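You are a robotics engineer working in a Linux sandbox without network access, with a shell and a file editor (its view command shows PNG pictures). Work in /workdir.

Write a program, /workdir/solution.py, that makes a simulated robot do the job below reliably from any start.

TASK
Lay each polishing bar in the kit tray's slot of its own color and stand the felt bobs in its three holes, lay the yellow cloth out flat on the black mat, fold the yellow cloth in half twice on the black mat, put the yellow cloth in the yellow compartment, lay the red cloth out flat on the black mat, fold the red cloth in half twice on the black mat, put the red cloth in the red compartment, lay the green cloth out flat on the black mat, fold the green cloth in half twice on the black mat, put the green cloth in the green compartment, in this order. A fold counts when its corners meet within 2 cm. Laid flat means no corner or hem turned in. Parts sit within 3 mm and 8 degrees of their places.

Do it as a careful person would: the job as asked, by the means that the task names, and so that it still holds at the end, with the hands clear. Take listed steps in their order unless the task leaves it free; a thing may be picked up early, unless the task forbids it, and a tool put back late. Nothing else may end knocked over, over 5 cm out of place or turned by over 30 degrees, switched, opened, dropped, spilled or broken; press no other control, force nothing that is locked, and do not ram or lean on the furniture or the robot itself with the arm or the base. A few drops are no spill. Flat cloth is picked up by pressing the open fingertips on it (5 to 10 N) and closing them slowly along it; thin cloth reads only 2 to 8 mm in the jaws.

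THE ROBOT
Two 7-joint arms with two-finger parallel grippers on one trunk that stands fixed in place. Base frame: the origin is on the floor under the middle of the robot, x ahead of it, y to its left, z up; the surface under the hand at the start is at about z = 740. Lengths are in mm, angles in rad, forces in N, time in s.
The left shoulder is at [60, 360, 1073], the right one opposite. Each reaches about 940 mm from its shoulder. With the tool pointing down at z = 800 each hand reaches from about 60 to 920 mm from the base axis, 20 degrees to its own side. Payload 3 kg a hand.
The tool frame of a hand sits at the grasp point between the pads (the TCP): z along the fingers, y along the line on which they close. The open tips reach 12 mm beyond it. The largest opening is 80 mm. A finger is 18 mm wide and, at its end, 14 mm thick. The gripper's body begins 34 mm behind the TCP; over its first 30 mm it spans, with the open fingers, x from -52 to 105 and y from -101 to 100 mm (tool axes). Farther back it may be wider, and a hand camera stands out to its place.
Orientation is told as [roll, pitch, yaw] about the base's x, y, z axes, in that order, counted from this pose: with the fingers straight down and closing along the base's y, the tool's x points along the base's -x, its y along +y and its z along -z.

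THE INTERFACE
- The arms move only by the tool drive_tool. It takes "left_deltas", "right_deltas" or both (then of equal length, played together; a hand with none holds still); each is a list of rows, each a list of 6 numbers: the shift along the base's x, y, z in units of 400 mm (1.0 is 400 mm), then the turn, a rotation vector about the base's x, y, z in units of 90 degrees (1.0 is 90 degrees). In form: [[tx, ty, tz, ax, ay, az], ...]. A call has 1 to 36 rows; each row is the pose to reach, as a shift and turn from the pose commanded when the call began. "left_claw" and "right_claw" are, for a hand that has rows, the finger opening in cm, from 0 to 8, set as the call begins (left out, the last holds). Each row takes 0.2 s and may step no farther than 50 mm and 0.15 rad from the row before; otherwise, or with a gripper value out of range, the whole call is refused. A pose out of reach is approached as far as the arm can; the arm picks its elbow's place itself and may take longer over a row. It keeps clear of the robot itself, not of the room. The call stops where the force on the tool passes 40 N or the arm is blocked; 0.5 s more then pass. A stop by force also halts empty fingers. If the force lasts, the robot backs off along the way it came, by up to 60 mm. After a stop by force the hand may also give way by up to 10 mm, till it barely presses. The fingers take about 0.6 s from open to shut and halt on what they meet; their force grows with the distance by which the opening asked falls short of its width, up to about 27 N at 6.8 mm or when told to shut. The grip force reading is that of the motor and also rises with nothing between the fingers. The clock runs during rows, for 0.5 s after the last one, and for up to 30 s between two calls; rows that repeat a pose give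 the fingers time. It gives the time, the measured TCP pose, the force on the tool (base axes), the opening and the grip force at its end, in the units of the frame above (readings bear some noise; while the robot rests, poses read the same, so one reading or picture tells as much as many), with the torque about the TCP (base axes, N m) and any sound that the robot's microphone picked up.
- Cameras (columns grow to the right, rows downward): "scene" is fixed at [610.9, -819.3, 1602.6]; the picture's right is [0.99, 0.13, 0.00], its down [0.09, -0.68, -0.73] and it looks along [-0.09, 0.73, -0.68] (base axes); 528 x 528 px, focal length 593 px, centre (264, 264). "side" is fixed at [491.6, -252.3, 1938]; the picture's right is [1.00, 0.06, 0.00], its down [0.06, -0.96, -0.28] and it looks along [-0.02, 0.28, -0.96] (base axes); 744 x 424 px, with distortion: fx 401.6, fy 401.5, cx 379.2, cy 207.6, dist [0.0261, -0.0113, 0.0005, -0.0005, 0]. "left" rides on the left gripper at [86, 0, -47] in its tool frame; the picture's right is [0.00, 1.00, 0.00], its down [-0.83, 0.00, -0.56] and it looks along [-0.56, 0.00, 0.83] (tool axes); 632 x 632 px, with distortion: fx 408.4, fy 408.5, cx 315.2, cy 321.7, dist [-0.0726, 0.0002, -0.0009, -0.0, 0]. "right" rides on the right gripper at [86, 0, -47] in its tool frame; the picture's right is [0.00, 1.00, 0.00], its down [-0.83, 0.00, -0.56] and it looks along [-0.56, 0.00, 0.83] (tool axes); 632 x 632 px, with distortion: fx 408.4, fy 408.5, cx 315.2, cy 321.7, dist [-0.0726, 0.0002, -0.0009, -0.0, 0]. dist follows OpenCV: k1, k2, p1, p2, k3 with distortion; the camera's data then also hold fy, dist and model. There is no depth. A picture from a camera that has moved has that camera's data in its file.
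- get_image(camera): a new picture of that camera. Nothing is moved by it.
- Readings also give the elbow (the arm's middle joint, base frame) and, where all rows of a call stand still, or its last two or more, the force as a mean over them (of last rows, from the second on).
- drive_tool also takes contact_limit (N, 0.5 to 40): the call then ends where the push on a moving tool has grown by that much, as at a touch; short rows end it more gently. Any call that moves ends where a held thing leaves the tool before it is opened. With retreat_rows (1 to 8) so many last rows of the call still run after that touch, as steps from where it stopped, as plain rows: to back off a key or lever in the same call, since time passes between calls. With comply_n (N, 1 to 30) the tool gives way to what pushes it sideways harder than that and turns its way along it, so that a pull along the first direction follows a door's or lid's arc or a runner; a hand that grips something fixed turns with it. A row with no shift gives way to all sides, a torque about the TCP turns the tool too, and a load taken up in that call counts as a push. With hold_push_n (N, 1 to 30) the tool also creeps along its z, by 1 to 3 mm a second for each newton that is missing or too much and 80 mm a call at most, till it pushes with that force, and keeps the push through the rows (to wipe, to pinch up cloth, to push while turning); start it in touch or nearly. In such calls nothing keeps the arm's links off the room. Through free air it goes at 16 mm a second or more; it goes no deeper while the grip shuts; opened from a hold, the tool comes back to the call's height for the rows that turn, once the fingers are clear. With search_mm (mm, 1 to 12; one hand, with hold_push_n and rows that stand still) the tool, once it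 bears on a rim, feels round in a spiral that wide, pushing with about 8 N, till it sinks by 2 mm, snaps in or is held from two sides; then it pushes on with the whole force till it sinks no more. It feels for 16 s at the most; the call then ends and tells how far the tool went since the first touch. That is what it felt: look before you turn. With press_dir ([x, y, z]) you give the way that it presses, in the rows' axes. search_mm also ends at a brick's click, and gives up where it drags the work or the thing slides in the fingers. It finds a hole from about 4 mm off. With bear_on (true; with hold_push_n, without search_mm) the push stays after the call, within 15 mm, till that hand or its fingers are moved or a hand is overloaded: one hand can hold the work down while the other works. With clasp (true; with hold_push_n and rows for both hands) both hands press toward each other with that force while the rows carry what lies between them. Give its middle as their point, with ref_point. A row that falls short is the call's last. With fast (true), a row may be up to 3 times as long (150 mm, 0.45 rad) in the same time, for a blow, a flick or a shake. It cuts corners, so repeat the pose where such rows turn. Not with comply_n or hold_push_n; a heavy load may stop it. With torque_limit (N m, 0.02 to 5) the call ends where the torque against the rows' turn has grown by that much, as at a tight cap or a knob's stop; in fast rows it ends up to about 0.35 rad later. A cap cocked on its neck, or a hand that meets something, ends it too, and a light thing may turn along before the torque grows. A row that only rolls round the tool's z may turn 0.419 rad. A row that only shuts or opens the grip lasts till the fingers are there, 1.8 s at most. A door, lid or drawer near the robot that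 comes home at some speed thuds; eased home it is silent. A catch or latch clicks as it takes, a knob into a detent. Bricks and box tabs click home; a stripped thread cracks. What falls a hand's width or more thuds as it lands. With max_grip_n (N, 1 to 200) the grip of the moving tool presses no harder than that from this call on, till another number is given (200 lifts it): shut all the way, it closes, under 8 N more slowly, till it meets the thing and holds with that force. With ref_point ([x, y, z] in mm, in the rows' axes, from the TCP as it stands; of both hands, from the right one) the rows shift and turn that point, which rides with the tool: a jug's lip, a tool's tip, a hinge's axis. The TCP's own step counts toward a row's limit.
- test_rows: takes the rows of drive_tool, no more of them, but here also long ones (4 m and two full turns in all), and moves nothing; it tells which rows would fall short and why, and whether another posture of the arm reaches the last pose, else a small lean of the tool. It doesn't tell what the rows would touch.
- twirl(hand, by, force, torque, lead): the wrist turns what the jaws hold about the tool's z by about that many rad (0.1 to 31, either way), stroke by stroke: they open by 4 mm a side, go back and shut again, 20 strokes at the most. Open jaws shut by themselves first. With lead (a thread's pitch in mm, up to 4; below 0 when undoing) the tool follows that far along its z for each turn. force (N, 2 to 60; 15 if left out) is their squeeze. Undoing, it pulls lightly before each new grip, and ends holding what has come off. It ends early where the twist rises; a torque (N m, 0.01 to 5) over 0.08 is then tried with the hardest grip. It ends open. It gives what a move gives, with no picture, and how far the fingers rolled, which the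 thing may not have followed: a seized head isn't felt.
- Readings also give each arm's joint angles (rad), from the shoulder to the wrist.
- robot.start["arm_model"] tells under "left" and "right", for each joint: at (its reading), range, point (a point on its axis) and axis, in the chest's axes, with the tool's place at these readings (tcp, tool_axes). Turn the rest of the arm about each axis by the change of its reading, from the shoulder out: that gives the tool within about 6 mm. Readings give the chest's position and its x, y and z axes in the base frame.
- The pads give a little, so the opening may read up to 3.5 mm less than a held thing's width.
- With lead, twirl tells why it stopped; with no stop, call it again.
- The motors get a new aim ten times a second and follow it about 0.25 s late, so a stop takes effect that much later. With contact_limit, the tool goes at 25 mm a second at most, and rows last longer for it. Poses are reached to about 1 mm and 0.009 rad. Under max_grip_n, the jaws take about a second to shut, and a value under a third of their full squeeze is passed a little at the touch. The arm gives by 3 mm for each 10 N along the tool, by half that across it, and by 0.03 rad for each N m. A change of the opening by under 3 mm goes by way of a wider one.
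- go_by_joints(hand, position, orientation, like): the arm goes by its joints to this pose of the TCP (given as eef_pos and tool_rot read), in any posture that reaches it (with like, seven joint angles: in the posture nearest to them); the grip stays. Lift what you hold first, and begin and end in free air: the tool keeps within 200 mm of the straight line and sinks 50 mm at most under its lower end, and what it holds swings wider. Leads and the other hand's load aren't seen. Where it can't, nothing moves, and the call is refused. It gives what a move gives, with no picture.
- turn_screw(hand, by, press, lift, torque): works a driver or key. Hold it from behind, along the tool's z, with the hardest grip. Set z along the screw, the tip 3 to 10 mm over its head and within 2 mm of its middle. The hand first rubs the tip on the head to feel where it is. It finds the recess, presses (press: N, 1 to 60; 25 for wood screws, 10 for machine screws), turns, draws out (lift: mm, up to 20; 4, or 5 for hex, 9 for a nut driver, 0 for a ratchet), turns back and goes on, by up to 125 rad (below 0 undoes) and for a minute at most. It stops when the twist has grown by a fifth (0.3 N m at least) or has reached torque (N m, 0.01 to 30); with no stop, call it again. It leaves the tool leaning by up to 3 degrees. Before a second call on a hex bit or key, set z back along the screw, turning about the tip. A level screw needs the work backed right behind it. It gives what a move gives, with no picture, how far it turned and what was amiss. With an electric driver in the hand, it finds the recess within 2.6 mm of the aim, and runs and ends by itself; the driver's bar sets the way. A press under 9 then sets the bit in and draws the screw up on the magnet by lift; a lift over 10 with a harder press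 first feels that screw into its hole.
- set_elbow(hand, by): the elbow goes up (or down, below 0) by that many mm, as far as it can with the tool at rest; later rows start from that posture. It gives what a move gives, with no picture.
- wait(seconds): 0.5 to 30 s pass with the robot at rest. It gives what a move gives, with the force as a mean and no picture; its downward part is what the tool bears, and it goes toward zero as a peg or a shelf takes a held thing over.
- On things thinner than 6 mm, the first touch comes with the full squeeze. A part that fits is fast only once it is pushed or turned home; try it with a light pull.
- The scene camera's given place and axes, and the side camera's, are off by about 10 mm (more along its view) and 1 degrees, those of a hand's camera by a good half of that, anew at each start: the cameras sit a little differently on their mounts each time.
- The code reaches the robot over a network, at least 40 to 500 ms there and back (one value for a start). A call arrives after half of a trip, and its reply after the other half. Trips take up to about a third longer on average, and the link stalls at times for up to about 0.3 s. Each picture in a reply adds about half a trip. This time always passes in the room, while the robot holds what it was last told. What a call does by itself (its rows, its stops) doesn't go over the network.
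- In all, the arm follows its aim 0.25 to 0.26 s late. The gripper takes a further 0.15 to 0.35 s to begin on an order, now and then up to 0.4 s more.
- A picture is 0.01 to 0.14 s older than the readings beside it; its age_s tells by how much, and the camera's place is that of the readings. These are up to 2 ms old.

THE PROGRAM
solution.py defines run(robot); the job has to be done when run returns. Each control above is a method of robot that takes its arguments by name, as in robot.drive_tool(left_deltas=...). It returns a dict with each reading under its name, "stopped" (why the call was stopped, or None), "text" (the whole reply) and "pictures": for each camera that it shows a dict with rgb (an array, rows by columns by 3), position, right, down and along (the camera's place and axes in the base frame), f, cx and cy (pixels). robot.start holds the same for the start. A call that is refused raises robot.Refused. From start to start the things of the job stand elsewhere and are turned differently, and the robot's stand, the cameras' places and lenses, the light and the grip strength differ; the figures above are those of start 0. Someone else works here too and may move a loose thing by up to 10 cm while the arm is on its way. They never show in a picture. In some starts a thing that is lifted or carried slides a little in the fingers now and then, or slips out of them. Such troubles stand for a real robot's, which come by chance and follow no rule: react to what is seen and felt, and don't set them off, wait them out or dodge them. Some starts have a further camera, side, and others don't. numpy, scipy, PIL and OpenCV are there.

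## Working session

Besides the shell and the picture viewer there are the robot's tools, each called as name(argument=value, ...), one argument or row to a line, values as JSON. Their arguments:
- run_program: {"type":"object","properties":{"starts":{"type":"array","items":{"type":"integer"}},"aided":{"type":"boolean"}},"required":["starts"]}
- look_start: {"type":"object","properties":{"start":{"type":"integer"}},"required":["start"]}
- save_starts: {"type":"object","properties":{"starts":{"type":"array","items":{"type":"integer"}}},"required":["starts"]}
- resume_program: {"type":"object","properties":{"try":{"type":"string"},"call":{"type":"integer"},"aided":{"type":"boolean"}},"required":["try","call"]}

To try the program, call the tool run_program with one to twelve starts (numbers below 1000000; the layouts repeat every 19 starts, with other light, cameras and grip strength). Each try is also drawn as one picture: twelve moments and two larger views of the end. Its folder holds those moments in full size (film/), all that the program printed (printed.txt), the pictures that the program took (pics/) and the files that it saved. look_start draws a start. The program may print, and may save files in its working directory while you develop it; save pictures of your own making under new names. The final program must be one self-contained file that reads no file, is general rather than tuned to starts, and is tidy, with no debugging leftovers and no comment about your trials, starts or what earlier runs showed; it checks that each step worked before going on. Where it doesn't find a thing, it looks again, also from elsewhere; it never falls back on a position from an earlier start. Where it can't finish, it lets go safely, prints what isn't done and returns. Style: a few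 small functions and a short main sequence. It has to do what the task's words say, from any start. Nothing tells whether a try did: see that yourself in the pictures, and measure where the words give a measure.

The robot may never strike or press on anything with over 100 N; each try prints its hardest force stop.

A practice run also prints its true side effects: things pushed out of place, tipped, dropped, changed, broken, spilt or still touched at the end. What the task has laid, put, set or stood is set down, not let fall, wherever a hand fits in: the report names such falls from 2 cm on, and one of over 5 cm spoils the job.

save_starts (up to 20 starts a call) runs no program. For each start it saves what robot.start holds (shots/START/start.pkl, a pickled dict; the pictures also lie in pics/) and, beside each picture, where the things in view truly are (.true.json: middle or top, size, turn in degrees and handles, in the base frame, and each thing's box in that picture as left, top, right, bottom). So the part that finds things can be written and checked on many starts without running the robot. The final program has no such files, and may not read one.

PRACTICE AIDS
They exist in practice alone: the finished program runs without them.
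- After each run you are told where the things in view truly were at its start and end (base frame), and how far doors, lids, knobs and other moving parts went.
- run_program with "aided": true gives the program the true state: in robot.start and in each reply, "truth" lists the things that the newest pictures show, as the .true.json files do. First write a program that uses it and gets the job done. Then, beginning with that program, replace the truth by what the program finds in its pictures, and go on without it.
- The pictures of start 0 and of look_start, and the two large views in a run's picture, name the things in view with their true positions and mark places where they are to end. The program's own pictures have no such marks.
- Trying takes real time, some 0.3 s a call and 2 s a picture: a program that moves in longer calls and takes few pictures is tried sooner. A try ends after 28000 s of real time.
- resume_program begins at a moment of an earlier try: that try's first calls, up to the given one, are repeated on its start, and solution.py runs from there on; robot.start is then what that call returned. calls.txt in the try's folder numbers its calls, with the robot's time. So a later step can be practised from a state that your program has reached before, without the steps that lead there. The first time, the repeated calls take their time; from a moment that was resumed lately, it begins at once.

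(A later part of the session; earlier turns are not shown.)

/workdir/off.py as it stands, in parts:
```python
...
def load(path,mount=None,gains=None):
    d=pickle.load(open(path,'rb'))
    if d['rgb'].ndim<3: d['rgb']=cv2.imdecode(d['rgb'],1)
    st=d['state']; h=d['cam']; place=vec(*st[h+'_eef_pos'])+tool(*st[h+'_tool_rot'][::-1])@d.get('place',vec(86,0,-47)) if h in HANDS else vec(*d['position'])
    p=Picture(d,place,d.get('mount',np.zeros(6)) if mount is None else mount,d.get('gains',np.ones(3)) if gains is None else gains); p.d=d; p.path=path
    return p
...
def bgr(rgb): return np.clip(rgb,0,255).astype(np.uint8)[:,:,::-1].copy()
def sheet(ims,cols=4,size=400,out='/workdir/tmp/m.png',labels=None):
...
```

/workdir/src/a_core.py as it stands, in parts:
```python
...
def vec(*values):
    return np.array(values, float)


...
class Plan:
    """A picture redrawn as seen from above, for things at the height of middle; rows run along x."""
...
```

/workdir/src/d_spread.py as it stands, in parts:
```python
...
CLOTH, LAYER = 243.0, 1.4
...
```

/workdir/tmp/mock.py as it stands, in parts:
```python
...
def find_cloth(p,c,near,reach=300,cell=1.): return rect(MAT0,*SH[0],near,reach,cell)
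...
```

```bash
cd /workdir && ls shots | head -50 | tr '\n' ' '; grep -h '^mat' runs/01[0-6]_start*/log.txt | awk '{print $2,$3}' | sed 's/\.[0-9]*//g' | sort | uniq -c; ls tmp | tr '\n' ' '; cat tmp/mock.py; cat tmp/mock_shapes.py
```

```text
0 1 10 11 12 13 14 15 16 17 18 2 3 4 5 6 7 8 9       1 [429,180,741] 0
      1 [430,180,742] 0
      6 [479,129,742] -0
      1 [479,129,742] 0
     11 [479,130,742] -0
      6 [479,130,742] 0
      1 [479,130,743] 0
      4 [480,129,741] -0
      9 [480,129,742] -0
      2 [480,130,741] -0
      2 [480,130,741] 0
      9 [480,130,742] -0
      6 [480,130,742] 0
      1 [529,179,742] -0
a.png b.png c1.py m.png mock.py mock_shapes.py p1.py p2.py p3.py p4.py p5.py q1.py q2.py q3.py q4.py q5.py v1.py v10.py v11.py v12.py v13.py v14.py v15.py v16.py v17.py v18.py v19.py v2.py v20.py v21.py v3.py v4.py v5.py v6.py v7.py v8.py v9.py import pickle,sys,os
src=open('/workdir/solution.py').read(); os.makedirs('/tmp/mock',exist_ok=True); os.chdir('/tmp/mock'); open('log.txt','w')
exec(compile(src,'solution.py','exec'))
import glob
class Mock:
    class Refused(Exception): pass
    def __init__(s):
        s.start=pickle.load(open(sorted(glob.glob('/workdir/shots/0/start.pkl'))[0],'rb')); s.st={k:v for k,v in s.start.items() if k!='pictures'}; s.st['text']=''; s.st['stopped']=None; s.w=2.0
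    def drive_tool(s,**kw):
        st=dict(s.st)
        for h in HANDS:
            if h+'_deltas' in kw:
                R=np.array(kw[h+'_deltas'])*np.repeat([400,PI/2],3); assert 1<=len(R)<=36; P=np.vstack([np.zeros(6),R])
                assert np.linalg.norm(np.diff(P[:,:3],axis=0),axis=1).max()<=50, 'long'
                r=Rotation.from_rotvec(P[:,3:]); assert (r[1:]*r[:-1].inv()).magnitude().max()<=.15,'turn'
                st[h+'_eef_pos']=(vec(*st[h+'_eef_pos'])+R[-1,:3]).tolist()
                ax=spin(R[-1,3:])@tool(*st[h+'_tool_rot'][::-1]); st[h+'_tool_rot']=Rotation.from_matrix(ax@np.diag([-1.,1,-1])).as_euler('xyz').tolist()
                if h+'_claw' in kw: assert 0<=kw[h+'_claw']<=8; st[h+'_width']=max(round(kw[h+'_claw']*10,1),s.w); n=len(R)
                n=len(R)
        st['t']+=n*.2+.8; st['text']=' '.join('%s%s'%(h[0],np.round(st[h+'_tool_rot'],2).tolist()) for h in HANDS if h+'_deltas' in kw).replace(', ',','); s.st=st; return st
    def wait(s,seconds): return s.st
    def get_image(s,camera): return {'pictures':s.start['pictures']}
def rect(mid,yaw,L,W,near,reach,cell):
    class P: pass
    pl=Plan.__new__(Plan); pl.corner=near-vec(reach,reach,0); pl.cell=cell; st=np.arange(0,2*reach,cell)
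    pl.points=pl.corner+np.stack(np.meshgrid(st,st,[0.],indexing='ij'),-1)[:,:,0]; q=(pl.points-mid)@spin(UP*yaw)
    pl.rgb=np.zeros(pl.points.shape,np.float32)+100; pl.seen=np.ones(q.shape[:2],bool)
    return Cloth(pl,(np.abs(q[...,0])<L/2)&(np.abs(q[...,1])<W/2))
MAT0=vec(480,130,742.4); SH=[(.1,243,243)]
calibrate=lambda rig:(MAT0.copy(),0.)
def find_cloth(p,c,near,reach=300,cell=1.): return rect(MAT0,*SH[0],near,reach,cell)
def find_insert(p,near): return Insert({c:vec(530,-122+52*i,771) for c,i in zip(BAR_COLOURS,(1,0,-1))})
def lowest_tip(rig,h,c): return rig.tcp(h)-vec(0,0,310)
def wrapf(name,shape):
    f=globals()[name]
    def g(*a,**k):
        r=f(*a,**k); SH[0]=shape; return r
    globals()[name]=g
exec(open('/workdir/tmp/mock_shapes.py').read())
run(Mock())
wrapf('fold1',(-PI/4,243,126)); wrapf('fold2',(0,123,126))
which=lambda r:3
```

```bash
cd /workdir && cat > tmp/r1.py <<'EOF'
from off import *
import sys
# RUN cols size start:pic,...   top plans with contrast
run=sys.argv[1]; ims=[];lab=[]
for a in sys.argv[4:]:
    s,ks=a.split(':')
    for k in ks.split(','):
        p=load('runs/%s_start%s/s%03d.pkl'%(run,s,int(k))); c=None
        for col in('yellow','red','green'):
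            d=find_cloth(p,col,vec(480,130,744.4),200)
            if d and (c is None or d.area>c.area): c=d
        R=np.abs(c.edge-c.middle).max()+12
        pl=Plan(p,c.middle,R,2*R/640); m=np.median(c.plan.rgb[c.mask].max(axis=1))
        im=np.clip((pl.rgb/m)**1.8*200,0,255); ims.append(bgr(im)[::-1,::-1].copy()); lab.append('%s:%s %.3f'%(s,k,c.area/CLOTH**2))
sheet(ims,int(sys.argv[2]),int(sys.argv[3]),labels=lab)
EOF
./py tmp/r1.py 016 4 480 0:22,25,28,32 2:19,22,25,29 8:22,25,28,32
```

```text
(no output)
```

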